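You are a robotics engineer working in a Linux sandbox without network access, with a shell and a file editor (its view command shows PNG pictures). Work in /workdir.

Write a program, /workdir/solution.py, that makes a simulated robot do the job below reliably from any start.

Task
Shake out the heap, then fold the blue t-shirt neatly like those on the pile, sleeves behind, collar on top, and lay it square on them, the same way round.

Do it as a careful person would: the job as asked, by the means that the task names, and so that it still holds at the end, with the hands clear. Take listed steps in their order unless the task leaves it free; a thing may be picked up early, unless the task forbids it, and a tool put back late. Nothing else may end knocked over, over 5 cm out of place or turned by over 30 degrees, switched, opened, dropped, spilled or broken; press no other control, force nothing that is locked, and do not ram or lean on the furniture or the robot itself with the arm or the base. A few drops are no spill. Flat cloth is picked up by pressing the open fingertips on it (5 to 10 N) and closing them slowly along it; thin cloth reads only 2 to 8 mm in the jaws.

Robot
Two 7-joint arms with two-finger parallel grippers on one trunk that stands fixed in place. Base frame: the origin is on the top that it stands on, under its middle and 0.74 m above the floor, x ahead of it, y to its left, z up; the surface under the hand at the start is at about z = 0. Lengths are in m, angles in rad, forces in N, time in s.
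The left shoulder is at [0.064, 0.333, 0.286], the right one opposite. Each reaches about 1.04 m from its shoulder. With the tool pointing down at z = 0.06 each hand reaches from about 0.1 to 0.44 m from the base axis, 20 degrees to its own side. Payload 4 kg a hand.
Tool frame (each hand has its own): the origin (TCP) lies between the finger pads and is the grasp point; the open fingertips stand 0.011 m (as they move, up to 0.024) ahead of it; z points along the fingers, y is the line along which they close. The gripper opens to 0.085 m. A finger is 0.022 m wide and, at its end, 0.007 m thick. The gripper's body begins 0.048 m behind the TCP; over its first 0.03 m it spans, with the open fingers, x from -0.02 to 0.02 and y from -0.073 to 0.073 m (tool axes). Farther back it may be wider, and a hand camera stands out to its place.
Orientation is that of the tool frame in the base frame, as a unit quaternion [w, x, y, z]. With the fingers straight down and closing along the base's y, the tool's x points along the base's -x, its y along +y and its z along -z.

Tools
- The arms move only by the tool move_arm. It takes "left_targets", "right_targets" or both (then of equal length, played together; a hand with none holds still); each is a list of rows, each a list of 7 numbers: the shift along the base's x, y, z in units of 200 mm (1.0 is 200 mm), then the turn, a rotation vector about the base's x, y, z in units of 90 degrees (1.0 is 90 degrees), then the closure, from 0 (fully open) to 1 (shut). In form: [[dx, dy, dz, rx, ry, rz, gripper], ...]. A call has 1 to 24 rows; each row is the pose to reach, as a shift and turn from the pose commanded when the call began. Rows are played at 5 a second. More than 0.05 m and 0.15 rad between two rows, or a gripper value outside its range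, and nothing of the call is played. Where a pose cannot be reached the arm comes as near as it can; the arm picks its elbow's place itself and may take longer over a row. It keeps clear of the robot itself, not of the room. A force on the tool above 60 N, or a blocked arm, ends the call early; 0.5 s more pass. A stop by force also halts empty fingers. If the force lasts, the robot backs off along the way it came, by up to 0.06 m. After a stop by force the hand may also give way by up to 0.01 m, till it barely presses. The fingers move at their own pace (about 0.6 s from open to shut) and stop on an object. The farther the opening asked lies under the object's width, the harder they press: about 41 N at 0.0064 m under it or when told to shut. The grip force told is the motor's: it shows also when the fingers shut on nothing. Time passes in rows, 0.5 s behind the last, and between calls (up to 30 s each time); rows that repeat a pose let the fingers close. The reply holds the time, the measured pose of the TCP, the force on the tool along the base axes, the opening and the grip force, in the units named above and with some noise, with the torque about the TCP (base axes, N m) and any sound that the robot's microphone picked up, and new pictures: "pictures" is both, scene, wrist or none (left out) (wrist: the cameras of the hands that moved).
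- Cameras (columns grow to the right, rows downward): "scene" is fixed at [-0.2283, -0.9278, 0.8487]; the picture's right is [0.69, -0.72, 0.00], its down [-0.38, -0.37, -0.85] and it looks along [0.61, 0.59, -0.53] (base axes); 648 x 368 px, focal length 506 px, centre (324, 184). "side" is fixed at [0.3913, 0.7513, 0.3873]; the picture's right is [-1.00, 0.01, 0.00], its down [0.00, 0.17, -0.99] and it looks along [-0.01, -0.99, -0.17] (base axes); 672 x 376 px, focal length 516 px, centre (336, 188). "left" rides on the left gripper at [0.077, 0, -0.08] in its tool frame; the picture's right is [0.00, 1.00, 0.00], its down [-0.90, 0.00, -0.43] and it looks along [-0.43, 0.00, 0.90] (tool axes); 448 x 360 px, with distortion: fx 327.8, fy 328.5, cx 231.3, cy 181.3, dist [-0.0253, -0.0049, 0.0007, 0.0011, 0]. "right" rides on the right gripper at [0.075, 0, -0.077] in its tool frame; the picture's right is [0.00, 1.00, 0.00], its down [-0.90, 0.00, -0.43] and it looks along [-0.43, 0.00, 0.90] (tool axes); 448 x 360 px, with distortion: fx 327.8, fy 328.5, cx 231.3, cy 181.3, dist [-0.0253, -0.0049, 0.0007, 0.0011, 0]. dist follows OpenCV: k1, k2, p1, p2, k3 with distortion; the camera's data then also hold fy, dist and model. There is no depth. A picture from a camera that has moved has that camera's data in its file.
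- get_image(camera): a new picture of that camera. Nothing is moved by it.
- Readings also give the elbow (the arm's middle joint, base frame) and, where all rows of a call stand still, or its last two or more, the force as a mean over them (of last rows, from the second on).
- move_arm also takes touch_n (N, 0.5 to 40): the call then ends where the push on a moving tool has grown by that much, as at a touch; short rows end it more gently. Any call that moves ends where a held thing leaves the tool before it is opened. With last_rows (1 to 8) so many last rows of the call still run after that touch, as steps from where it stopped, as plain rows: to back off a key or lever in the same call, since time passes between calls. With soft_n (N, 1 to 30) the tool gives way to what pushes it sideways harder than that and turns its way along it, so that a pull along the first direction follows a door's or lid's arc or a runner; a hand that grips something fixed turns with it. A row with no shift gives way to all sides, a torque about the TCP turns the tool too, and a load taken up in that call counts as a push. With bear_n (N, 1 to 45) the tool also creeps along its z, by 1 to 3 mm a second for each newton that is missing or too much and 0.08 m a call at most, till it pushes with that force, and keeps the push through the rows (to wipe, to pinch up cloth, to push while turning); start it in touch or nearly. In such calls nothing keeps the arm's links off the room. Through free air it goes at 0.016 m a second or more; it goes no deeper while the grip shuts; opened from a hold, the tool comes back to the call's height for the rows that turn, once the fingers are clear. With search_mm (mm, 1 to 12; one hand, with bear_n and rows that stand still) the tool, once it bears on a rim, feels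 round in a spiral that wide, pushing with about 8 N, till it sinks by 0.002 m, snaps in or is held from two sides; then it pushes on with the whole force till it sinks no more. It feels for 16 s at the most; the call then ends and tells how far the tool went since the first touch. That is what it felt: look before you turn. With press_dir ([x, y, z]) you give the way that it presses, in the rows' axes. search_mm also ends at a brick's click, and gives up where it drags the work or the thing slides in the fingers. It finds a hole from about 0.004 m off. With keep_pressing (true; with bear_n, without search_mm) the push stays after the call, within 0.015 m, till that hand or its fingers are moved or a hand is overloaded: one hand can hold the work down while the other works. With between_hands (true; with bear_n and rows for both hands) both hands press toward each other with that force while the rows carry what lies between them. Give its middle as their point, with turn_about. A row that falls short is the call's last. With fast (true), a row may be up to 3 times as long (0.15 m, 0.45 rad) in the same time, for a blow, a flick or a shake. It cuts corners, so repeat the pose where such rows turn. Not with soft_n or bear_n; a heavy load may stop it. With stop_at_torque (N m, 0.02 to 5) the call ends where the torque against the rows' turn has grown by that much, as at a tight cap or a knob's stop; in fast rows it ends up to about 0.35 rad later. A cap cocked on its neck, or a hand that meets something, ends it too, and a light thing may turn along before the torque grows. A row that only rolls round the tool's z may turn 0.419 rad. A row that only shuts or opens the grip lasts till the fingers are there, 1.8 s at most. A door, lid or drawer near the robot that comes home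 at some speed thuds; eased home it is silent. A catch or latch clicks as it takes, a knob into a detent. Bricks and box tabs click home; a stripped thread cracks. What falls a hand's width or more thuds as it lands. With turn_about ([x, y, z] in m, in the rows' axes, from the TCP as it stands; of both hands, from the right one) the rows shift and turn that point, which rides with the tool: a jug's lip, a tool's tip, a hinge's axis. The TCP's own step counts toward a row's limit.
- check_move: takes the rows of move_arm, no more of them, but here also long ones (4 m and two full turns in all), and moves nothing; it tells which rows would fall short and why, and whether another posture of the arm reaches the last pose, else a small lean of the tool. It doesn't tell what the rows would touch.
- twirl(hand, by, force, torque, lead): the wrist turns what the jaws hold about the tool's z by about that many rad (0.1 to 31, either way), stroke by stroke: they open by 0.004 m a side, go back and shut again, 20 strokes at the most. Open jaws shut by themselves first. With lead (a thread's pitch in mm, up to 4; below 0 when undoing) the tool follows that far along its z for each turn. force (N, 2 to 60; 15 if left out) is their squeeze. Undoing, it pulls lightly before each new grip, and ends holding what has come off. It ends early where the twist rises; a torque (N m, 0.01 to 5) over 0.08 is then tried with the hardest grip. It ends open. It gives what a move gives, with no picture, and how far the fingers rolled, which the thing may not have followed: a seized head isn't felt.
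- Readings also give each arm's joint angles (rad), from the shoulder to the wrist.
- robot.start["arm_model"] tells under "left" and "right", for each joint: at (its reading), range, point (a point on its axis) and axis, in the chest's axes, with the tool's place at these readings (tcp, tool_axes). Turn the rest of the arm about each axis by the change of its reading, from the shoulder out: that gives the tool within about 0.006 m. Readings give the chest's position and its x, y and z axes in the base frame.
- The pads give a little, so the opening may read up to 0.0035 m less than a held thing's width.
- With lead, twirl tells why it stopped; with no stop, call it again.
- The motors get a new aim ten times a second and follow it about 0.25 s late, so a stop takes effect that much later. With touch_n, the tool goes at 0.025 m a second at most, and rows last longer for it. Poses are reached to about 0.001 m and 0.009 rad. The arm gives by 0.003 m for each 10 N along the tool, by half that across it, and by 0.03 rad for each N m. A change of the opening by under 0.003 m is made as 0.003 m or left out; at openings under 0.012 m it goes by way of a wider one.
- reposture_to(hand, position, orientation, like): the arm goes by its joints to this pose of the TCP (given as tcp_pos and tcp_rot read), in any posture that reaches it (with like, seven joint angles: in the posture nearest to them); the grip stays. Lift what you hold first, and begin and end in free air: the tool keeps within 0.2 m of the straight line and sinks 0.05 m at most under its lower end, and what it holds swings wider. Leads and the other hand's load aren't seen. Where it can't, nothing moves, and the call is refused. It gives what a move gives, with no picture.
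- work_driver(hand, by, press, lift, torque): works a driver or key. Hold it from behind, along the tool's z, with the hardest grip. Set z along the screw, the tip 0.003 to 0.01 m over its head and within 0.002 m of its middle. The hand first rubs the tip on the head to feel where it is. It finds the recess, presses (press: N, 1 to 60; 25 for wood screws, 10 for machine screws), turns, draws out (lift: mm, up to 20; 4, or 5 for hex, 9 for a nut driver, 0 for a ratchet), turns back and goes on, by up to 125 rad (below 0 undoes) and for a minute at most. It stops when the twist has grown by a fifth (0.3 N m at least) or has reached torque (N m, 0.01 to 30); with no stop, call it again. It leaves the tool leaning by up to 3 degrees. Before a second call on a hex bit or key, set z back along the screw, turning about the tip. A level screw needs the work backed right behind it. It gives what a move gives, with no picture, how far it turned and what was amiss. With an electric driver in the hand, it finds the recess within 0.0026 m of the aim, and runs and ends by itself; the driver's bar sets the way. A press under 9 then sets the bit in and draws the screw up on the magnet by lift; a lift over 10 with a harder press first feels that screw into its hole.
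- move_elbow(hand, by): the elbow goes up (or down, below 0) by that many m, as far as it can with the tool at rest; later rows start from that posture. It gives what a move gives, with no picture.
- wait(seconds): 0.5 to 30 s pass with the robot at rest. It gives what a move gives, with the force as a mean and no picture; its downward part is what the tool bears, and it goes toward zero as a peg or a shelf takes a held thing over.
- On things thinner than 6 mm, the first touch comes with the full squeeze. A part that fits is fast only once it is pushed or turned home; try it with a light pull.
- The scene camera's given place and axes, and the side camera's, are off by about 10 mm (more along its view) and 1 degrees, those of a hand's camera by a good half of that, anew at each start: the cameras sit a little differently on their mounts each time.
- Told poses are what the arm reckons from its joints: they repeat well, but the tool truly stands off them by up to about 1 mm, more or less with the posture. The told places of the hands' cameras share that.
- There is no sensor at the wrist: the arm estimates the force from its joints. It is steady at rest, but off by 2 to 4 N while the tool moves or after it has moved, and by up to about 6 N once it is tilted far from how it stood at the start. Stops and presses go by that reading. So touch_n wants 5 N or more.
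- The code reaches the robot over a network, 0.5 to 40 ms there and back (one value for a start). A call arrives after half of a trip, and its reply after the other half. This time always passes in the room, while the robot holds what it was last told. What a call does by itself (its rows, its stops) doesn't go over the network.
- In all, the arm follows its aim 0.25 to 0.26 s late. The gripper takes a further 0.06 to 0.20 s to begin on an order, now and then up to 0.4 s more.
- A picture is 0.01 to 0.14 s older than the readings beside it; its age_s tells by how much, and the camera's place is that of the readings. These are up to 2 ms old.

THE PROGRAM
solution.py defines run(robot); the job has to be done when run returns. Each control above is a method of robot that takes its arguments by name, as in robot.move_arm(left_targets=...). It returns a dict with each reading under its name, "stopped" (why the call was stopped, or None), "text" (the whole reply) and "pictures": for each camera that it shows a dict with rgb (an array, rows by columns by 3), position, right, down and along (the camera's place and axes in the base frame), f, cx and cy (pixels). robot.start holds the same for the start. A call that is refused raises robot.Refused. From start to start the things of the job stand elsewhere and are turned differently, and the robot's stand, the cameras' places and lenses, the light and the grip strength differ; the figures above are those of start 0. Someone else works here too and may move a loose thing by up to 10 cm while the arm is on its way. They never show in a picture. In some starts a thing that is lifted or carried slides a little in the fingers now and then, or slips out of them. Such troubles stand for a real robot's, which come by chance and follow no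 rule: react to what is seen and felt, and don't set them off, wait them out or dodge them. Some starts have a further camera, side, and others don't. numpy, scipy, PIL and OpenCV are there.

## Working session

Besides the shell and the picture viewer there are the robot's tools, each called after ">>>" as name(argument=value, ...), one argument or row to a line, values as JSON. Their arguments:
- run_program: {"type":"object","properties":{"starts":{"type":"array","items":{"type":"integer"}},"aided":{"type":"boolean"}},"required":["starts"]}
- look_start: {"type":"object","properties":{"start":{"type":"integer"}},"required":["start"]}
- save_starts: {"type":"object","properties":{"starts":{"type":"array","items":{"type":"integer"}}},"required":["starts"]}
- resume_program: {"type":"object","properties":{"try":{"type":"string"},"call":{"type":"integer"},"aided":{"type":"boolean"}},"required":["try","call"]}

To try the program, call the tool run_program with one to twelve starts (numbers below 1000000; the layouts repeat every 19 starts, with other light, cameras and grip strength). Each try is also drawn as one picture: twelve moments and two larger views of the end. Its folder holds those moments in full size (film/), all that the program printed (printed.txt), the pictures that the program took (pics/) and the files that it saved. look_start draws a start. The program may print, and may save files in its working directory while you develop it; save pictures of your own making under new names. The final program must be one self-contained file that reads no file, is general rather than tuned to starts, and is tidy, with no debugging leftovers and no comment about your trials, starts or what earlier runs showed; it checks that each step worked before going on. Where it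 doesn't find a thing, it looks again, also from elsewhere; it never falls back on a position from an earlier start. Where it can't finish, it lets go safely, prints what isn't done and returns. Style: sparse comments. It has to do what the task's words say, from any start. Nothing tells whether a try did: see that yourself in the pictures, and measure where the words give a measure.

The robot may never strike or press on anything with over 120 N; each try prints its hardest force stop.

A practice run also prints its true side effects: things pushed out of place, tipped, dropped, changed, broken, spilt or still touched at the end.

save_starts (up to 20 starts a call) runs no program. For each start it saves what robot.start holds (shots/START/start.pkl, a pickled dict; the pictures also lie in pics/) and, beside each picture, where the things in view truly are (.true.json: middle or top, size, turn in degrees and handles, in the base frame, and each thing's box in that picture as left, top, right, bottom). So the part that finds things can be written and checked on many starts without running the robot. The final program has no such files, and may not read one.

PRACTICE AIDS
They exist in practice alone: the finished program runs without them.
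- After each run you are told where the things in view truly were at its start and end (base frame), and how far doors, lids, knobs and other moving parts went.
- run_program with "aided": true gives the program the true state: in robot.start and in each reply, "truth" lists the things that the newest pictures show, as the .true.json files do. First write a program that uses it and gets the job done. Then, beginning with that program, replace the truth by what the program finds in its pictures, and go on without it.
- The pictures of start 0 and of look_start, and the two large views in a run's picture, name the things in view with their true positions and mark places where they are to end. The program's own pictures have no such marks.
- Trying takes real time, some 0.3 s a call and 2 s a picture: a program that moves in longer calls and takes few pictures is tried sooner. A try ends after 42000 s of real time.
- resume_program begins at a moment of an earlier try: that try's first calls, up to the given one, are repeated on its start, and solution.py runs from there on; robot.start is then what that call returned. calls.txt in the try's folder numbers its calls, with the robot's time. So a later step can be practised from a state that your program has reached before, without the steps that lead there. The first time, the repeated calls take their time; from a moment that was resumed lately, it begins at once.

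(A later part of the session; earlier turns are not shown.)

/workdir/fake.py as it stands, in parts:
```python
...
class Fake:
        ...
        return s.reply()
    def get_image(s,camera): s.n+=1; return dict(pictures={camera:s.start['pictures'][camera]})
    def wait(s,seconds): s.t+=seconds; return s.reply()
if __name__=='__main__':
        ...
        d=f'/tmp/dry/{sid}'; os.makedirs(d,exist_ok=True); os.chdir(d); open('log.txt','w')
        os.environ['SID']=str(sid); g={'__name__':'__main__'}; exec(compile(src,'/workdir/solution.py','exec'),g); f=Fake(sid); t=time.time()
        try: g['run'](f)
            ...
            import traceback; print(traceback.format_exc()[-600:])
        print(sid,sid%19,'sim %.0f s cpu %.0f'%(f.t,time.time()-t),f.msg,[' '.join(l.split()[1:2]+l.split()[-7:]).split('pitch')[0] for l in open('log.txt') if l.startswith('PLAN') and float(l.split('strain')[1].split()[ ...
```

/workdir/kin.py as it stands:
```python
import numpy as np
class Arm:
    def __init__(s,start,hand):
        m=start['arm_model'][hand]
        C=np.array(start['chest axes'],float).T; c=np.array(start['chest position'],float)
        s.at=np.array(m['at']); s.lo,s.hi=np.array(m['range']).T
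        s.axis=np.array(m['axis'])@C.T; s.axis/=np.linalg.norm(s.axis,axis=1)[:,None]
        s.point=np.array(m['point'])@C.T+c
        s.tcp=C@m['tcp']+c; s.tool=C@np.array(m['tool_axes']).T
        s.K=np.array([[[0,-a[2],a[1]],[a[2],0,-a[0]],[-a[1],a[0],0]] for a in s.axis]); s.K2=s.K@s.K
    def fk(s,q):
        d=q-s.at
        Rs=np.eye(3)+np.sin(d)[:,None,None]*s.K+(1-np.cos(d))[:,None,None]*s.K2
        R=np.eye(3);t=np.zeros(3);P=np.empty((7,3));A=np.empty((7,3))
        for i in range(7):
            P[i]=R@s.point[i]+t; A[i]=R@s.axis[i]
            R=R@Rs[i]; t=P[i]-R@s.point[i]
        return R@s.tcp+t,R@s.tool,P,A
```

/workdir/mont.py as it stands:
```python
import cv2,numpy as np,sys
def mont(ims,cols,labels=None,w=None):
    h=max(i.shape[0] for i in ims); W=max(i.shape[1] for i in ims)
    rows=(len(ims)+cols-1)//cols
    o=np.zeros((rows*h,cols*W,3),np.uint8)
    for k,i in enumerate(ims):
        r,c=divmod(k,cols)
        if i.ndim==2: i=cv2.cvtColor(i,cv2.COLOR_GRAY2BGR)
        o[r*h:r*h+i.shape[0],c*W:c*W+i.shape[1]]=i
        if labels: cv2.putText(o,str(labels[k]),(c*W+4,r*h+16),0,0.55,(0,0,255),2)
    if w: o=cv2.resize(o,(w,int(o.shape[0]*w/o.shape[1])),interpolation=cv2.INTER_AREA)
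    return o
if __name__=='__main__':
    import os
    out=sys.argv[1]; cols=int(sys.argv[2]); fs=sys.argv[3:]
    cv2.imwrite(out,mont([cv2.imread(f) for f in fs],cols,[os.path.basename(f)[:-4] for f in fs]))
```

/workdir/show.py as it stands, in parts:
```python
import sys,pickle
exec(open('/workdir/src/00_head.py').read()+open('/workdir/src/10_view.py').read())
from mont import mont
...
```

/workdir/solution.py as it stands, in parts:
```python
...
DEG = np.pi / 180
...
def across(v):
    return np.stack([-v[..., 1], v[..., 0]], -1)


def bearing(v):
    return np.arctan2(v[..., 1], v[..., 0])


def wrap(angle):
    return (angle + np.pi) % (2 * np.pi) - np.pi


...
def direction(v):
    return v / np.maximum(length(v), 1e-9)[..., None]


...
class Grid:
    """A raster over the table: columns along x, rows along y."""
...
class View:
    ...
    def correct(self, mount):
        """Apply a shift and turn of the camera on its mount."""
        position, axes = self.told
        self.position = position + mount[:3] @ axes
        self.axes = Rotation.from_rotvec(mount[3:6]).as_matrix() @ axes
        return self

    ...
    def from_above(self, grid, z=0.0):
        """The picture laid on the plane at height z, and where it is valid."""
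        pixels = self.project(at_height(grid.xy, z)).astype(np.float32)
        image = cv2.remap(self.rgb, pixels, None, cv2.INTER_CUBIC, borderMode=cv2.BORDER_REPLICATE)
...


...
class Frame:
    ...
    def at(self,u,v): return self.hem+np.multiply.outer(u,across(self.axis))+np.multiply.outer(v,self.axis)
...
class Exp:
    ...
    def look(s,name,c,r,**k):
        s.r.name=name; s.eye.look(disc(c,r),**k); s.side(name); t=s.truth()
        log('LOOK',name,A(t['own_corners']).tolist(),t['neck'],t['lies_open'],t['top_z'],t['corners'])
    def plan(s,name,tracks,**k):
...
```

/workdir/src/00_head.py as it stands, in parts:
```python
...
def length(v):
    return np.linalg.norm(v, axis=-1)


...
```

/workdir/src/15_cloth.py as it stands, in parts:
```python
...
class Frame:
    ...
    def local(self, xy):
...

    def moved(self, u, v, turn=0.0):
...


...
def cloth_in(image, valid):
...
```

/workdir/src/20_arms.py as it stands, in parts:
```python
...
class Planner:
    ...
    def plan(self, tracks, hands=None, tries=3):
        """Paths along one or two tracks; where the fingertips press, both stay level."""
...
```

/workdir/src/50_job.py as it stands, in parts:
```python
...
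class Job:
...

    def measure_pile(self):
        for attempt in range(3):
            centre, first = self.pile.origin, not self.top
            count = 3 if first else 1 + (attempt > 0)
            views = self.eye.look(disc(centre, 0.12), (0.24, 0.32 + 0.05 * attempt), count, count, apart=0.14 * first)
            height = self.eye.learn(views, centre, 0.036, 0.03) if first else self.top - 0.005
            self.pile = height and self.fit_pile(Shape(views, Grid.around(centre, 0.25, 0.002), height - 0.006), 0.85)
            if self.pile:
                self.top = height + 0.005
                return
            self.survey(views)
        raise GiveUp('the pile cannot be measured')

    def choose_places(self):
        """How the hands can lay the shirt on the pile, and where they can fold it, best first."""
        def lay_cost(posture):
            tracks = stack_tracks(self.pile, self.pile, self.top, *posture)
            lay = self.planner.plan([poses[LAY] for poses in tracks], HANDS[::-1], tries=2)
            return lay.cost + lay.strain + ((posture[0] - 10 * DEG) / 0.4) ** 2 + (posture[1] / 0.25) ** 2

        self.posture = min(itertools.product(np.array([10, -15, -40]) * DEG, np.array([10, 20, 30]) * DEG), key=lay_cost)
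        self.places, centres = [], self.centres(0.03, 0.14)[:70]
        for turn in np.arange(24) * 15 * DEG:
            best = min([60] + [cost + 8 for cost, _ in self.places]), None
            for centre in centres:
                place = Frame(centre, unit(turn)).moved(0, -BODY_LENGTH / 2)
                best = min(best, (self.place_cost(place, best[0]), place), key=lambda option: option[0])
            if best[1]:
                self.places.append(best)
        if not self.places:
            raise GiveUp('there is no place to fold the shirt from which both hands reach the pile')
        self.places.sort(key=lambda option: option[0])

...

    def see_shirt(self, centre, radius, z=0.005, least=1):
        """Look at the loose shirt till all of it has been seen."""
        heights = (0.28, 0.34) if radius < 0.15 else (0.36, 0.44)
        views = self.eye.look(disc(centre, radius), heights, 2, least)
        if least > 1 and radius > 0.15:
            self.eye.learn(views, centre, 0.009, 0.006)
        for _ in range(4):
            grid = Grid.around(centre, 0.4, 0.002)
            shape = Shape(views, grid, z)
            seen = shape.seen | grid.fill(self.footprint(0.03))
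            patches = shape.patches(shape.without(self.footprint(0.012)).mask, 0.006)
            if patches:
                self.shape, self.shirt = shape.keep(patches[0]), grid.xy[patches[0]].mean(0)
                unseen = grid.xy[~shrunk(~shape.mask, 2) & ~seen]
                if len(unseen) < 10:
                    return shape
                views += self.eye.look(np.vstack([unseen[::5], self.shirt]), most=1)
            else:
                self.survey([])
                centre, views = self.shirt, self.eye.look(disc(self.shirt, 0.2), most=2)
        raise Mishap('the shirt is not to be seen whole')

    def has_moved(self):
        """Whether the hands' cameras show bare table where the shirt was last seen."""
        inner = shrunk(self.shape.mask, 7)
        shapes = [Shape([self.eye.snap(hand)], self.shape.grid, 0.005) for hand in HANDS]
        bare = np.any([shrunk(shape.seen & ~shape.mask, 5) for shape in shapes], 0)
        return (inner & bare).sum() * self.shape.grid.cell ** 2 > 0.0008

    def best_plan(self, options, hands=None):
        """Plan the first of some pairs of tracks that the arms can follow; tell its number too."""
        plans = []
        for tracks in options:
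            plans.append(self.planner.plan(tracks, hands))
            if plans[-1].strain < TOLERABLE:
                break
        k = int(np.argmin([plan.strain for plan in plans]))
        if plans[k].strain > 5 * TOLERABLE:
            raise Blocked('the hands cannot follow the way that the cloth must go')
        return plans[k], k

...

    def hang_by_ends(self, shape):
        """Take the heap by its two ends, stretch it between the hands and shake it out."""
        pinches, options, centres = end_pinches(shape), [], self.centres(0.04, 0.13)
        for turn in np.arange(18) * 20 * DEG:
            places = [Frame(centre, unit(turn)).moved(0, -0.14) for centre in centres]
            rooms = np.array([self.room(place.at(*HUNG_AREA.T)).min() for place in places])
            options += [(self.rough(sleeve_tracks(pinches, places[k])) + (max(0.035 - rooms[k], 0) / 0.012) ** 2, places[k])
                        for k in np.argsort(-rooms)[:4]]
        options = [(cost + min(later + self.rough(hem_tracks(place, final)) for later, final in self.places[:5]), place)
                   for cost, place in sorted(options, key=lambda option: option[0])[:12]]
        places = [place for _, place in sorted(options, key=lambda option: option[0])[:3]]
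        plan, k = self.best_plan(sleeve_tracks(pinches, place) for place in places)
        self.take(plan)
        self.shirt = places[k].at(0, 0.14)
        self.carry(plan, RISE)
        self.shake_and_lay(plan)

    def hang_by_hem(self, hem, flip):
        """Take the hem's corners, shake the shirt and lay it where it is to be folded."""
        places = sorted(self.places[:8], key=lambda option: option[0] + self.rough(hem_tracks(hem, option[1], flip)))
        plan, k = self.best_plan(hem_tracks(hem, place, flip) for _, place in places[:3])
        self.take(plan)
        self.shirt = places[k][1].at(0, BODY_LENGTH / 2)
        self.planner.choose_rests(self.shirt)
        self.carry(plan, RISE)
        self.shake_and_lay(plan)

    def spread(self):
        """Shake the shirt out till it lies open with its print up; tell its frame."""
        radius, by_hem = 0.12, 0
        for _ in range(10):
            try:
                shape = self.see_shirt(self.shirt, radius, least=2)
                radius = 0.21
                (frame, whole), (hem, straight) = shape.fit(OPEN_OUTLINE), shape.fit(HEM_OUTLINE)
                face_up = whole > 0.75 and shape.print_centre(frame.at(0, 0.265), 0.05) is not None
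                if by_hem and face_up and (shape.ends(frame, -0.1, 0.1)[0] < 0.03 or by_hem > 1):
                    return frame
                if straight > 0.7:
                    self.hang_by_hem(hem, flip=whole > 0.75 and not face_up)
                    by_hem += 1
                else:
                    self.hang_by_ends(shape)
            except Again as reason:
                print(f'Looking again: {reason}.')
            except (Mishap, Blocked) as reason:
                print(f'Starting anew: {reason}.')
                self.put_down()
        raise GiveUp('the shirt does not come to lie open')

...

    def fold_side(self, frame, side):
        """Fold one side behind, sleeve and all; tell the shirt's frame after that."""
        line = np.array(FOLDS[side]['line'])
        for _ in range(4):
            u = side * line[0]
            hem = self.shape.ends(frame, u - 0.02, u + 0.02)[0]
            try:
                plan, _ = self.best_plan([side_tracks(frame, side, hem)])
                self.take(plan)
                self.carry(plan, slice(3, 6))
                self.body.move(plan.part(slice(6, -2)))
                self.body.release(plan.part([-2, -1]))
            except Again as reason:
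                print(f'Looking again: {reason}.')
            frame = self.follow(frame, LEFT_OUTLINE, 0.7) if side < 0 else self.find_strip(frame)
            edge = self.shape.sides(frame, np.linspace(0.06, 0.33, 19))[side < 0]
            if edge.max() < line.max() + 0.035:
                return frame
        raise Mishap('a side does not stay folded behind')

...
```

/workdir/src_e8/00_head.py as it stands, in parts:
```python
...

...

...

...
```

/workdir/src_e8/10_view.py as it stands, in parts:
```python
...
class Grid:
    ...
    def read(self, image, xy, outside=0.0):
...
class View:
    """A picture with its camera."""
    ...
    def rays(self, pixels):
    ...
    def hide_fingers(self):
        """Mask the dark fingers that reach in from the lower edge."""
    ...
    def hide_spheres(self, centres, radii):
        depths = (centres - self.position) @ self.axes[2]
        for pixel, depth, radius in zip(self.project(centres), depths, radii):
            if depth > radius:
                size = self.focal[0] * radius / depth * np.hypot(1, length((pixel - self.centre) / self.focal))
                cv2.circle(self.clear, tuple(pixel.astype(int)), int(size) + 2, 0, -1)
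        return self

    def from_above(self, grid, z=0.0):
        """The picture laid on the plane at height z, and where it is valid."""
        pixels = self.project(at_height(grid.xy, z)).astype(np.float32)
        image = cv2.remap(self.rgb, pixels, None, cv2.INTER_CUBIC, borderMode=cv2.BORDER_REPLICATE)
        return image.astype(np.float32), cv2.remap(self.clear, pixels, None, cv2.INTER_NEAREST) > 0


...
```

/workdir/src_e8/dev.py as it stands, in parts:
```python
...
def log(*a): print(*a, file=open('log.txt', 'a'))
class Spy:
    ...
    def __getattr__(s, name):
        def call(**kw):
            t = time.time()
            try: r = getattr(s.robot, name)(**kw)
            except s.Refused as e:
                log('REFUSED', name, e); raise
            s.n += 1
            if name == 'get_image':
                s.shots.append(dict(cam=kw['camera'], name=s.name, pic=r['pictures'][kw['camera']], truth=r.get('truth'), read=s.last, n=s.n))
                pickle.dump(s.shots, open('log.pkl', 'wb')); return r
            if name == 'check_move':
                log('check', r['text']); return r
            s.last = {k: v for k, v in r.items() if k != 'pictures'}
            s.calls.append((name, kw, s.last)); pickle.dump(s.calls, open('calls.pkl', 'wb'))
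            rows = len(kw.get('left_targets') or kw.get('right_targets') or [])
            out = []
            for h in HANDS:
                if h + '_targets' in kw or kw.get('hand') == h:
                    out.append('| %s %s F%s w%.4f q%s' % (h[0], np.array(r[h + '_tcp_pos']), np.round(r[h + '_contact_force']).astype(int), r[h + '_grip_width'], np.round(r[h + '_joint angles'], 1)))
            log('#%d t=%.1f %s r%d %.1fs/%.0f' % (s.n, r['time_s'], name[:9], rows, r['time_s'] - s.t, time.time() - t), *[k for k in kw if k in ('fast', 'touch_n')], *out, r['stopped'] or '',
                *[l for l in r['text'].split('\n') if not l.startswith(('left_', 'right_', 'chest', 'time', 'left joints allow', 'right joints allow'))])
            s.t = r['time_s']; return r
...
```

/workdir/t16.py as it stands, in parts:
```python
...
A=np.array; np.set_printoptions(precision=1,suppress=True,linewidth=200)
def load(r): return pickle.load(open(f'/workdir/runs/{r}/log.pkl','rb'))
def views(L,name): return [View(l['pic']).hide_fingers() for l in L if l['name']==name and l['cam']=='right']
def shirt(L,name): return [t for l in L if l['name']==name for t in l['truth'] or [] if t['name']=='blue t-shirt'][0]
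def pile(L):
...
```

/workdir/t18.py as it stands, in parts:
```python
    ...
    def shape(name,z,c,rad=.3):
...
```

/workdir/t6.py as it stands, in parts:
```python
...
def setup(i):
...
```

```bash
cd /workdir; cat > mk.sh <<'E'
cat src/[0-5]*.py src/dev.py src/wrap.py "$@" > solution.py
E
cat > src/wrap.py <<'E'
_run = run
DEV = dict(spy=None, action='heap', counts={}, extra=True)
def _wrap(cls, name, before=None, after=None):
    f = getattr(cls, name)
    def g(self, *a, **k):
        t = time.process_time(); token = before(self, *a, **k) if before else None
        try: out = f(self, *a, **k)
        except Exception as e:
            log('RAISE', name, repr(e)); raise
        if after: after(self, out, token, time.process_time() - t, *a, **k)
        return out
    setattr(cls, name, g)
def _name(n):
    old = DEV['spy'].name; DEV['spy'].name = n; return old
def _action(n):
    DEV['counts'][n] = DEV['counts'].get(n, 0) + 1
    DEV['action'] = n + ('' if DEV['counts'][n] == 1 else '_%d' % DEV['counts'][n]); log('ACTION', DEV['action'])
def _fixed(tag=''):
    spy = DEV['spy']; old = _name(DEV['action'] + tag)
    for cam in ('scene', 'side'):
        if DEV['extra'] and cam in spy.start['pictures']: spy.get_image(camera=cam)
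    _name(old)
def _fr(f): return 'None' if f is None else '%s %.1f' % (f.origin, bearing(f.axis) / DEG)
def _truth():
    for t in (DEV['spy'].shots[-1]['truth'] if DEV['spy'].shots else None) or []:
        if t['name'] == 'blue t-shirt': log('LOOK', DEV['spy'].name, t['own_corners'], t['neck'], t['lies_open'], t['top_z'], t['corners'])
_wrap(Job, 'survey', lambda s, *a: _name('survey'), lambda s, o, tok, t, *a: (_name(tok), log('SURVEY cpu %.1f' % t, _fr(s.pile), s.shirt, s.planner.wall, s.clutter)))
_wrap(Job, 'measure_pile', lambda s: _name('pile2' if s.top else 'pile'), lambda s, o, tok, t: (_name(tok or 'heap'), log('PILE cpu %.1f' % t, _fr(s.pile), s.top, s.eye.mount)))
_wrap(Job, 'choose_places', None, lambda s, o, tok, t: log('PLACES cpu %.1f' % t, np.array(s.posture) / DEG, [('%.1f' % c, _fr(p)) for c, p in s.places[:4]]))
_wrap(Job, 'has_moved', lambda s: _name('chk'), lambda s, o, tok, t: (_name(tok), log('MOVED', o)))
_wrap(Job, 'see_shirt', None, lambda s, o, tok, t, *a, **k: (log('SEEN cpu %.1f' % t, s.shirt, 'area %.4f' % (s.shape.mask.sum() * 4e-6), s.eye.mount), _truth()))
_wrap(Job, 'hang_by_ends', lambda s, *a: _action('s1'))
_wrap(Job, 'hang_by_hem', lambda s, *a, **k: _action('s2'))
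_wrap(Job, 'fold_side', lambda s, f, side: (_action('side%d' % (side > 0)), log('FRAME', _fr(f))))
_wrap(Job, 'stack', lambda s, f: (_action('end'), log('FRAME', _fr(f))))
_wrap(Job, 'put_down', lambda s: (_fixed('trouble'), _action('down')))
_wrap(Job, 'faults', None, lambda s, o, tok, t: (log('FAULTS', o), _truth(), _fixed()))
_wrap(Job, 'best_plan', None, lambda s, o, tok, t, *a: log('PLAN cpu %.1f' % t, o[1], o[0].hands, 'strain %.1f cost %.1f' % (o[0].strain, o[0].cost)))
_wrap(Body, 'release', lambda s, e: _fixed('held') if DEV['action'].startswith('end') else None, lambda s, o, tok, t, e: _name(DEV['action']))
_wrap(Job, 'carry', None, lambda s, o, tok, t, plan, frames, **k: _fixed('up') if DEV['action'].startswith('end') and frames.stop == RISE.stop else None)
_wrap(Shape, 'fit', None, lambda s, o, tok, t, outline, near=None: log('FIT', [k for k, v in globals().items() if v is outline][0], _fr(o[0]), '%.2f' % o[1]))
def run(robot):
    import traceback
    DEV['spy'] = Spy(robot)
    try: _run(DEV['spy'])
    except Exception: log(traceback.format_exc()); print(traceback.format_exc())
E
cat > tex.py <<'E'
from t16 import *
M=pickle.load(open('mounts.pkl','rb'))
r='012_start200'; L=load(r); out={}
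def frame(name):
    t=shirt(L,name); C=A(t['own_corners'])[:,:2]; o=C[:2].mean(0); ax=direction(A(t['neck'][:2])-o)
    if name=='s1':
        a=across(direction(C[0]-C[1])); ax=a*np.sign(a@ax)
    return Frame(o,ax)
for name,F,z in(('pile',pile(L),.032),('heap',Frame(A(shirt(L,'heap')['centre'][:2]),A([0,1.])),.005),('s1',frame('s1'),.005),('s2',frame('s2'),.005),('side0',frame('s2'),.008),('side1',frame('s2'),.01),('end',pile(L),.055)):
    g=Grid((-.3,-.2),(.3,.45),.001); uv=g.xy.copy(); g.xy=F.at(uv[...,0],uv[...,1]); im=np.zeros(g.shape+(3,),'f4'); seen=np.zeros(g.shape,bool)
    for v in views(L,name)[::-1]:
        a,ok=v.correct(M[r]).from_above(g,z); im[ok]=a[ok]; seen|=ok
    m=ndimage.binary_fill_holes(cloth_in(im,seen)); lab,n=ndimage.label(m); c=(0,0) if name in('pile','heap','end') else (0,.15)
    m=lab==lab[int((c[1]+.2)*1000),int((c[0]+.3)*1000)]
    out[name]=(im.clip(0,255).astype('u1'),m,z); print(name,m.sum(),np.median(im[seen&~m],axis=0))
pickle.dump(out,open('tex.pkl','wb'))
cv2.imwrite('v/a.png',mont([np.where(m[...,None],im,200).astype('u1')[::-1,::-1,::-1].copy() for im,m,z in out.values()],4,list(out),w=1400))
E
python3 tex.py
```

```text
pile 30870 [148. 138. 113.]
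heap 27178 [123. 115.  94.]
s1 85614 [117. 109.  89.]
s2 137760 [120. 111.  89.]
side0 87605 [123. 114.  95.]
side1 66710 [133. 124. 103.]
end 39565 [127. 118.  96.]
```

View /workdir/v/a.png

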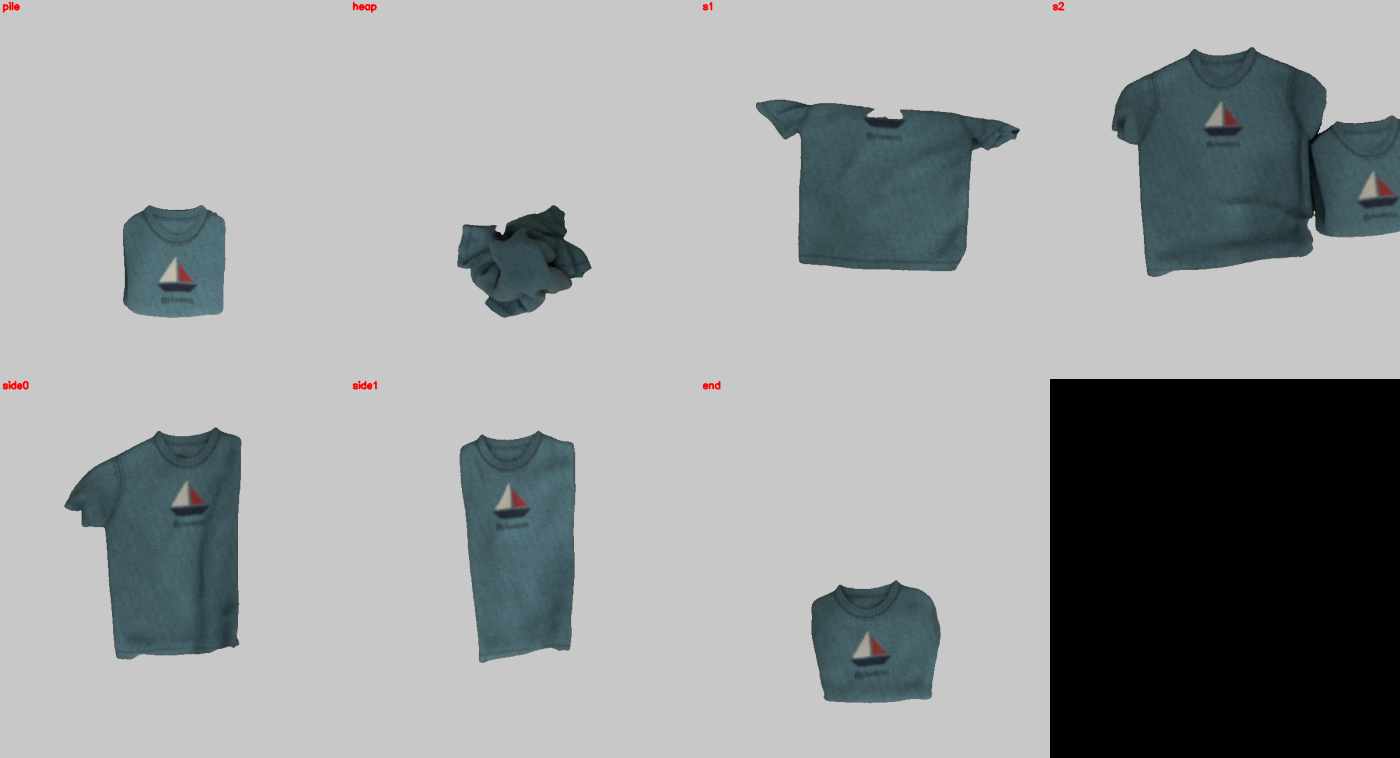

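```bash
cd /workdir; python3 - <<'E'
s=open('fake.py').read()
s=s.replace("""    def get_image(s,camera): s.n+=1; return dict(pictures={camera:s.start['pictures'][camera]})
""","""    def setup(s,g):
        s.g=g; F=g['Frame']; T=s.start['truth']; u=g['unit']
        s.tex=pickle.load(open('/workdir/tex.pkl','rb'))
        m=s.tex['s2'][1]; m[:,:100]=False; m[:470,:148]=False
        p=max([t for t in T if t['name']=='folded blue t-shirt'],key=lambda t:t['centre'][2]); s.pile=F(np.array(p['centre'][:2]),u((p['yaw']+90)*np.pi/180))
        t=[t for t in T if t['name']=='blue t-shirt'][0]; C=np.array(t['own_corners'])[:,:2]; ax=g['direction'](np.array(t['neck'][:2])-C[:2].mean(0))
        s.state=('heap',F(np.array(t['centre'][:2]),ax))
        s.mount={}
        for h in s.arm:
            pic=s.start['pictures'][h]; p,R=s.cmd[h]; s.mount[h]=(R.T@(np.array(pic['position'])-p),np.array([pic[k] for k in('right','down','along')])@R)
        J=g['Job']
        def after(name,f):
            old=getattr(J,name)
            def new(job,*a,**k):
                f(job,*a,**k); return old(job,*a,**k)
            setattr(J,name,new)
        def laid(job,plan):
            mid=plan.paths[:,:,:2].mean(0); ax=g['direction'](mid[12]-mid[9])
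            s.state=('s1',F(mid[12],ax).moved(0,-.27)) if g['DEV']['action'].startswith('s1') else ('s2',F(mid[12],-ax).moved(0,-.047))
        after('shake_and_lay',laid)
        def carried(job,plan,frames,**k):
            a=g['DEV']['action']
            if a.startswith('side'): s.state=(a[:5],s.state[1])
            if a.startswith('end'): s.state=('end',s.pile)
        after('carry',carried)
    def get_image(s,camera):
        import cv2
        s.n+=1; pic=dict(s.start['pictures'][camera]); g=s.g
        if camera in s.arm:
            p,R=s.cmd[camera]; o,A=s.mount[camera]; pic['position']=p+R@o; pic['right'],pic['down'],pic['along']=A@R.T
            v=g['View'](pic); rays=v.rays(np.indices((360,448))[::-1].transpose(1,2,0))
            hit=lambda z:(v.position+rays*((z-v.position[2])/np.minimum(rays[...,2:],-1e-3)))[...,:2]
            d=hit(0)@s.wall[0]-s.wall[1]
            im=np.where((np.abs(d)<.003)[...,None],60,np.where((d>0)[...,None],150,np.array([125,116,95]))).astype('u1')
            for name,F in sorted([('pile',s.pile),s.state],key=lambda e:s.tex[e[0]][2]):
                t,m,z=s.tex[name]; q=((F.local(hit(z))+(.3,.2))*1000).astype('f4')
                im=np.where(cv2.remap(m.astype('u1'),q,None,cv2.INTER_NEAREST)[...,None]>0,cv2.remap(t,q,None,cv2.INTER_LINEAR),im)
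            pic['rgb']=im
        return dict(pictures={camera:pic})
""")
s=s.replace("f=Fake(sid); t=time.time()","f=Fake(sid); f.setup(g); t=time.time()")
s=s[:s.index("        print(sid,sid%19,'sim")]+"""        print(sid,sid%19,'sim %.0f s cpu %.0f'%(f.t,time.time()-t),f.msg,[l.split('strain')[1].split()[0] for l in open('log.txt') if l.startswith('PLAN')],flush=True)
"""
open('fake.py','w').write(s)
E
sh mk.sh; export OMP_NUM_THREADS=1 OPENBLAS_NUM_THREADS=1; python3 fake.py 0; grep -v '^#' /tmp/dry/0/log.txt
```

```text
Starting anew: the shirt is not to be seen whole.
Not done: the shirt lies on the pile, but it is larger than those on the pile and it is not square on the pile.
0 0 sim 206 s cpu 17 {} ['0.0', '0.0', '0.0', '0.0', '0.0', '0.1']
FIT PILE_OUTLINE None 0.00
FIT PILE_OUTLINE [ 0.262 -0.487] 14.8 0.94
SURVEY cpu 0.8 [ 0.262 -0.487] 14.8 [ 0.467 -0.257] (array([1., 0.]), np.float64(0.648)) []
FIT PILE_OUTLINE [ 0.264 -0.486] 12.3 0.97
PILE cpu 0.5 [ 0.264 -0.486] 12.3 0.03391054624771246 [-0. -0.  0.  0. -0. -0.]
PLACES cpu 7.8 [10. 10.] [('13.5', '[0.134 0.04 ] 15.0'), ('13.6', '[ 0.183 -0.036] 30.0'), ('13.6', '[ 0.134 -0.01 ] -15.0'), ('13.9', '[0.183 0.036] -30.0')]
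SEEN cpu 0.3 [ 0.474 -0.255] area 0.0263 [-0. -0.  0.  0. -0. -0.]
FIT OPEN_OUTLINE None 0.00
FIT HEM_OUTLINE [ 0.376 -0.229] -48.3 0.32
ACTION s1
PLAN cpu 0.0 0 ('left', 'right') strain 0.0 cost 0.0
MOVED False
SEEN cpu 0.4 [0.36  0.023] area 0.0842 [-0. -0.  0.  0. -0. -0.]
FIT OPEN_OUTLINE [0.278 0.237] -71.1 0.55
FIT HEM_OUTLINE [ 0.222 -0.021] 17.1 0.95
ACTION s2
PLAN cpu 0.2 0 ('right', 'left') strain 0.0 cost 0.8
MOVED False
RAISE see_shirt Mishap('the shirt is not to be seen whole')
ACTION down
PLAN cpu 0.0 0 ('left',) strain 0.0 cost 0.0
SEEN cpu 0.6 [0.303 0.089] area 0.1075 [-0. -0.  0.  0. -0. -0.]
FIT OPEN_OUTLINE [0.117 0.028] 16.3 0.98
FIT HEM_OUTLINE [0.134 0.026] 21.9 0.90
ACTION side0
FRAME [0.117 0.028] 16.3
PLAN cpu 0.0 0 ('left', 'right') strain 0.0 cost 0.0
MOVED False
SEEN cpu 0.3 [0.296 0.093] area 0.0849 [-0. -0.  0.  0. -0. -0.]
FIT LEFT_OUTLINE [ 0.123 -0.007] 18.3 1.00
ACTION side1
FRAME [ 0.123 -0.007] 18.3
PLAN cpu 0.0 0 ('right', 'left') strain 0.0 cost 0.1
MOVED False
SEEN cpu 0.3 [0.296 0.091] area 0.0658 [-0. -0.  0.  0. -0. -0.]
ACTION end
FRAME [0.104 0.038] 19.0
FIT PILE_OUTLINE [ 0.263 -0.489] 12.1 0.86
PILE cpu 0.2 [ 0.263 -0.489] 12.1 0.03391054624771246 [-0. -0.  0.  0. -0. -0.]
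PLAN cpu 0.3 0 ('right', 'left') strain 0.1 cost 3.6
MOVED False
FAULTS ['it is larger than those on the pile', 'it is not square on the pile']
```

```bash
cd /workdir; cat > shots.py <<'E'
import sys,pickle,cv2,numpy as np
from show import *
d=sys.argv[1]; d=d if d.startswith('/') else 'runs/'+d
L=pickle.load(open(d+'/log.pkl','rb')); names=sys.argv[2:]
ims=[];lab=[]
for l in L:
    if (l['name'] in names if names else l['name']!='chk') and l['cam'] in('left','right'):
        v=View(l['pic']).hide_fingers(); im=v.rgb[:,:,::-1].copy(); im[v.clear==0]//=2; ims.append(im); lab.append('%s %s #%d'%(l['name'],l['cam'][0],l['n']))
cv2.imwrite('v/a.png',mont(ims,6,lab,w=1900))
E
python3 shots.py /tmp/dry/0
```

```text
(no output)
```

View /workdir/v/a.png

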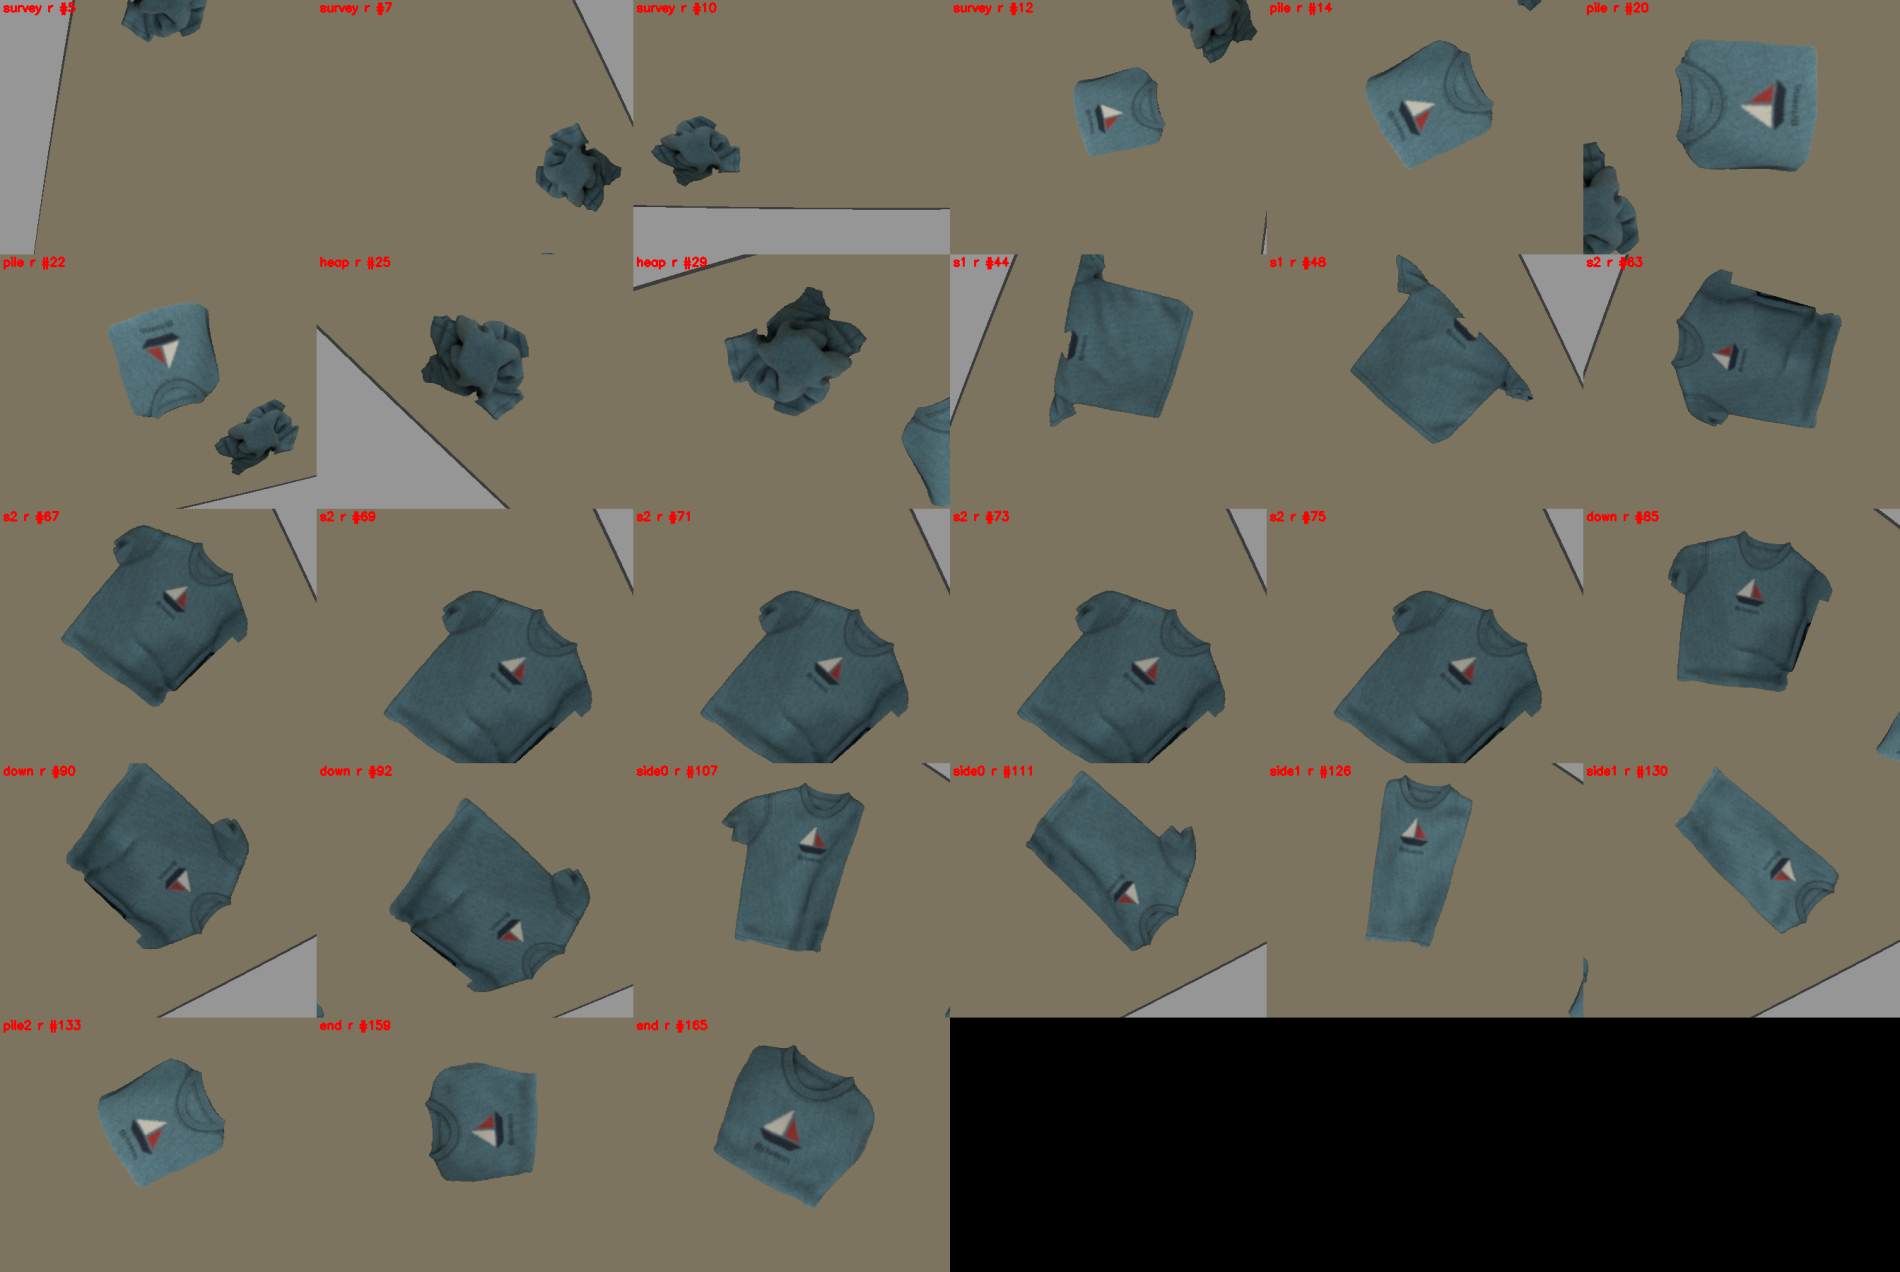

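```bash
cd /workdir; python3 - <<'E'
s=open('src/10_view.py').read()
a=s.index("        depths = (centres - self.position)"); b=s.index("    def from_above")
s=s[:a]+"""        rays, offsets = self.rays(np.indices(self.clear.shape[::-1]).T), centres - self.position
        cosines = np.sqrt(np.maximum(1 - (radii / length(offsets)) ** 2, 0))
        self.clear[(rays @ direction(offsets).T > cosines).any(-1)] = 0
        return self

"""+s[b:]
open('src/10_view.py','w').write(s)
E
sh mk.sh; export OMP_NUM_THREADS=1 OPENBLAS_NUM_THREADS=1; (python3 fake.py 0 1 2 3 4 5 6 7 8 9 > /tmp/a.txt 2>&1 &  python3 fake.py 10 11 12 13 14 15 16 17 18 > /tmp/b.txt 2>&1; wait); cat /tmp/a.txt /tmp/b.txt | grep -v 'it is larger'
```

```text
0 0 sim 186 s cpu 16 {} ['0.0', '0.0', '0.0', '0.0', '0.2']
1 1 sim 172 s cpu 9 {'lwall': (0.073, 61)} ['0.5', '1.7', '0.0', '0.0', '0.0']
2 2 sim 169 s cpu 9 {} ['0.6', '0.5', '0.0', '0.0', '0.1']
3 3 sim 188 s cpu 13 {} ['0.0', '0.0', '0.0', '0.0', '0.2']
4 4 sim 191 s cpu 14 {} ['0.3', '0.4', '0.0', '0.0', '0.2']
Stopped: the pile is not to be seen.
Traceback (most recent call last):
  File "/workdir/solution.py", line 1351, in run
    job.do()
    ~~~~~~^^
  File "/workdir/solution.py", line 1327, in do
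    self.survey(*self.find_wall())
    ~~~~~~~~~~~^^^^^^^^^^^^^^^^^^^
  File "/workdir/solution.py", line 1395, in g
    try: out = f(self, *a, **k)
               ~^^^^^^^^^^^^^^^
  File "/workdir/solution.py", line 1022, in survey
    raise GiveUp('the loose shirt is not to be seen' if self.pile else 'the pile is not to be seen')
GiveUp: the pile is not to be seen

During handling of the above exception, another exception occurred:

Traceback (most recent call last):
  File "/workdir/solution.py", line 1433, in run
    try: _run(DEV['spy'])
         ~~~~^^^^^^^^^^^^
  File "/workdir/solution.py", line 1356, in run
    job.put_down()
    ~~~~~~~~~~~~^^
  File "/workdir/solution.py", line 1395, in g
    try: out = f(self, *a, **k)
               ~^^^^^^^^^^^^^^^
  File "/workdir/solution.py", line 1309, in put_down
    self.lay_loose(holders)
    ~~~~~~~~~~~~~~^^^^^^^^^
  File "/workdir/solution.py", line 1315, in lay_loose
    body, place = self.body, self.places[0][1]
                             ~~~~~~~~~~~^^^
IndexError: list index out of range

5 5 sim 81 s cpu 11 {} []
Traceback (most recent call last):
  File "/workdir/fake.py", line 98, in <module>
    os.environ['SID']=str(sid); g={'__name__':'__main__'}; exec(compile(src,'/workdir/solution.py','exec'),g); f=Fake(sid); f.setup(g); t=time.time()
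                                                                                                                            ~~~~~~~^^^
  File "/workdir/fake.py", line 58, in setup
    p=max([t for t in T if t['name']=='folded blue t-shirt'],key=lambda t:t['centre'][2]); s.pile=F(np.array(p['centre'][:2]),u((p['yaw']+90)*np.pi/180))
ValueError: max() iterable argument is empty
10 10 sim 169 s cpu 9 {'lwall': (0.05, 63)} ['0.2', '0.5', '0.0', '0.0', '0.2']
Stopped: the pile is not to be seen.
Traceback (most recent call last):
  File "/workdir/solution.py", line 1351, in run
    job.do()
    ~~~~~~^^
  File "/workdir/solution.py", line 1327, in do
    self.survey(*self.find_wall())
    ~~~~~~~~~~~^^^^^^^^^^^^^^^^^^^
  File "/workdir/solution.py", line 1395, in g
    try: out = f(self, *a, **k)
               ~^^^^^^^^^^^^^^^
  File "/workdir/solution.py", line 1022, in survey
    raise GiveUp('the loose shirt is not to be seen' if self.pile else 'the pile is not to be seen')
GiveUp: the pile is not to be seen

During handling of the above exception, another exception occurred:

Traceback (most recent call last):
  File "/workdir/solution.py", line 1433, in run
    try: _run(DEV['spy'])
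         ~~~~^^^^^^^^^^^^
  File "/workdir/solution.py", line 1356, in run
    job.put_down()
    ~~~~~~~~~~~~^^
  File "/workdir/solution.py", line 1395, in g
    try: out = f(self, *a, **k)
               ~^^^^^^^^^^^^^^^
  File "/workdir/solution.py", line 1309, in put_down
    self.lay_loose(holders)
    ~~~~~~~~~~~~~~^^^^^^^^^
  File "/workdir/solution.py", line 1315, in lay_loose
    body, place = self.body, self.places[0][1]
                             ~~~~~~~~~~~^^^
IndexError: list index out of range

11 11 sim 92 s cpu 8 {} []
12 12 sim 181 s cpu 14 {} ['0.3', '0.2', '0.0', '0.0', '0.0']
Stopped: the pile is not to be seen.
Traceback (most recent call last):
  File "/workdir/solution.py", line 1351, in run
    job.do()
    ~~~~~~^^
  File "/workdir/solution.py", line 1327, in do
    self.survey(*self.find_wall())
    ~~~~~~~~~~~^^^^^^^^^^^^^^^^^^^
  File "/workdir/solution.py", line 1395, in g
    try: out = f(self, *a, **k)
               ~^^^^^^^^^^^^^^^
  File "/workdir/solution.py", line 1022, in survey
    raise GiveUp('the loose shirt is not to be seen' if self.pile else 'the pile is not to be seen')
GiveUp: the pile is not to be seen

During handling of the above exception, another exception occurred:

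Traceback (most recent call last):
  File "/workdir/solution.py", line 1433, in run
    try: _run(DEV['spy'])
         ~~~~^^^^^^^^^^^^
  File "/workdir/solution.py", line 1356, in run
    job.put_down()
    ~~~~~~~~~~~~^^
  File "/workdir/solution.py", line 1395, in g
    try: out = f(self, *a, **k)
               ~^^^^^^^^^^^^^^^
  File "/workdir/solution.py", line 1309, in put_down
    self.lay_loose(holders)
    ~~~~~~~~~~~~~~^^^^^^^^^
  File "/workdir/solution.py", line 1315, in lay_loose
    body, place = self.body, self.places[0][1]
                             ~~~~~~~~~~~^^^
IndexError: list index out of range

13 13 sim 79 s cpu 9 {} []
Stopped: the pile is not to be seen.
Traceback (most recent call last):
  File "/workdir/solution.py", line 1351, in run
    job.do()
    ~~~~~~^^
  File "/workdir/solution.py", line 1327, in do
    self.survey(*self.find_wall())
    ~~~~~~~~~~~^^^^^^^^^^^^^^^^^^^
  File "/workdir/solution.py", line 1395, in g
    try: out = f(self, *a, **k)
               ~^^^^^^^^^^^^^^^
  File "/workdir/solution.py", line 1022, in survey
    raise GiveUp('the loose shirt is not to be seen' if self.pile else 'the pile is not to be seen')
GiveUp: the pile is not to be seen

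During handling of the above exception, another exception occurred:

Traceback (most recent call last):
  File "/workdir/solution.py", line 1433, in run
    try: _run(DEV['spy'])
         ~~~~^^^^^^^^^^^^
  File "/workdir/solution.py", line 1356, in run
    job.put_down()
    ~~~~~~~~~~~~^^
  File "/workdir/solution.py", line 1395, in g
    try: out = f(self, *a, **k)
               ~^^^^^^^^^^^^^^^
  File "/workdir/solution.py", line 1309, in put_down
    self.lay_loose(holders)
    ~~~~~~~~~~~~~~^^^^^^^^^
  File "/workdir/solution.py", line 1315, in lay_loose
    body, place = self.body, self.places[0][1]
                             ~~~~~~~~~~~^^^
IndexError: list index out of range

14 14 sim 44 s cpu 17 {} []
15 15 sim 201 s cpu 18 {} ['0.8', '0.1', '0.0', '0.1', '0.3']
Stopped: the pile is not to be seen.
Traceback (most recent call last):
  File "/workdir/solution.py", line 1351, in run
    job.do()
    ~~~~~~^^
  File "/workdir/solution.py", line 1327, in do
    self.survey(*self.find_wall())
    ~~~~~~~~~~~^^^^^^^^^^^^^^^^^^^
  File "/workdir/solution.py", line 1395, in g
    try: out = f(self, *a, **k)
               ~^^^^^^^^^^^^^^^
  File "/workdir/solution.py", line 1022, in survey
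    raise GiveUp('the loose shirt is not to be seen' if self.pile else 'the pile is not to be seen')
GiveUp: the pile is not to be seen

During handling of the above exception, another exception occurred:

Traceback (most recent call last):
  File "/workdir/solution.py", line 1433, in run
    try: _run(DEV['spy'])
         ~~~~^^^^^^^^^^^^
  File "/workdir/solution.py", line 1356, in run
    job.put_down()
    ~~~~~~~~~~~~^^
  File "/workdir/solution.py", line 1395, in g
    try: out = f(self, *a, **k)
               ~^^^^^^^^^^^^^^^
  File "/workdir/solution.py", line 1309, in put_down
    self.lay_loose(holders)
    ~~~~~~~~~~~~~~^^^^^^^^^
  File "/workdir/solution.py", line 1315, in lay_loose
    body, place = self.body, self.places[0][1]
                             ~~~~~~~~~~~^^^
IndexError: list index out of range

16 16 sim 52 s cpu 17 {} []
Stopped: the pile is not to be seen.
Traceback (most recent call last):
  File "/workdir/solution.py", line 1351, in run
    job.do()
    ~~~~~~^^
  File "/workdir/solution.py", line 1327, in do
    self.survey(*self.find_wall())
    ~~~~~~~~~~~^^^^^^^^^^^^^^^^^^^
  File "/workdir/solution.py", line 1395, in g
    try: out = f(self, *a, **k)
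               ~^^^^^^^^^^^^^^^
  File "/workdir/solution.py", line 1022, in survey
    raise GiveUp('the loose shirt is not to be seen' if self.pile else 'the pile is not to be seen')
GiveUp: the pile is not to be seen

During handling of the above exception, another exception occurred:

Traceback (most recent call last):
  File "/workdir/solution.py", line 1433, in run
    try: _run(DEV['spy'])
         ~~~~^^^^^^^^^^^^
  File "/workdir/solution.py", line 1356, in run
    job.put_down()
    ~~~~~~~~~~~~^^
  File "/workdir/solution.py", line 1395, in g
    try: out = f(self, *a, **k)
               ~^^^^^^^^^^^^^^^
  File "/workdir/solution.py", line 1309, in put_down
    self.lay_loose(holders)
    ~~~~~~~~~~~~~~^^^^^^^^^
  File "/workdir/solution.py", line 1315, in lay_loose
    body, place = self.body, self.places[0][1]
                             ~~~~~~~~~~~^^^
IndexError: list index out of range

17 17 sim 67 s cpu 9 {} []
18 18 sim 204 s cpu 16 {} ['0.0', '0.1', '0.0', '0.1', '0.4']
```

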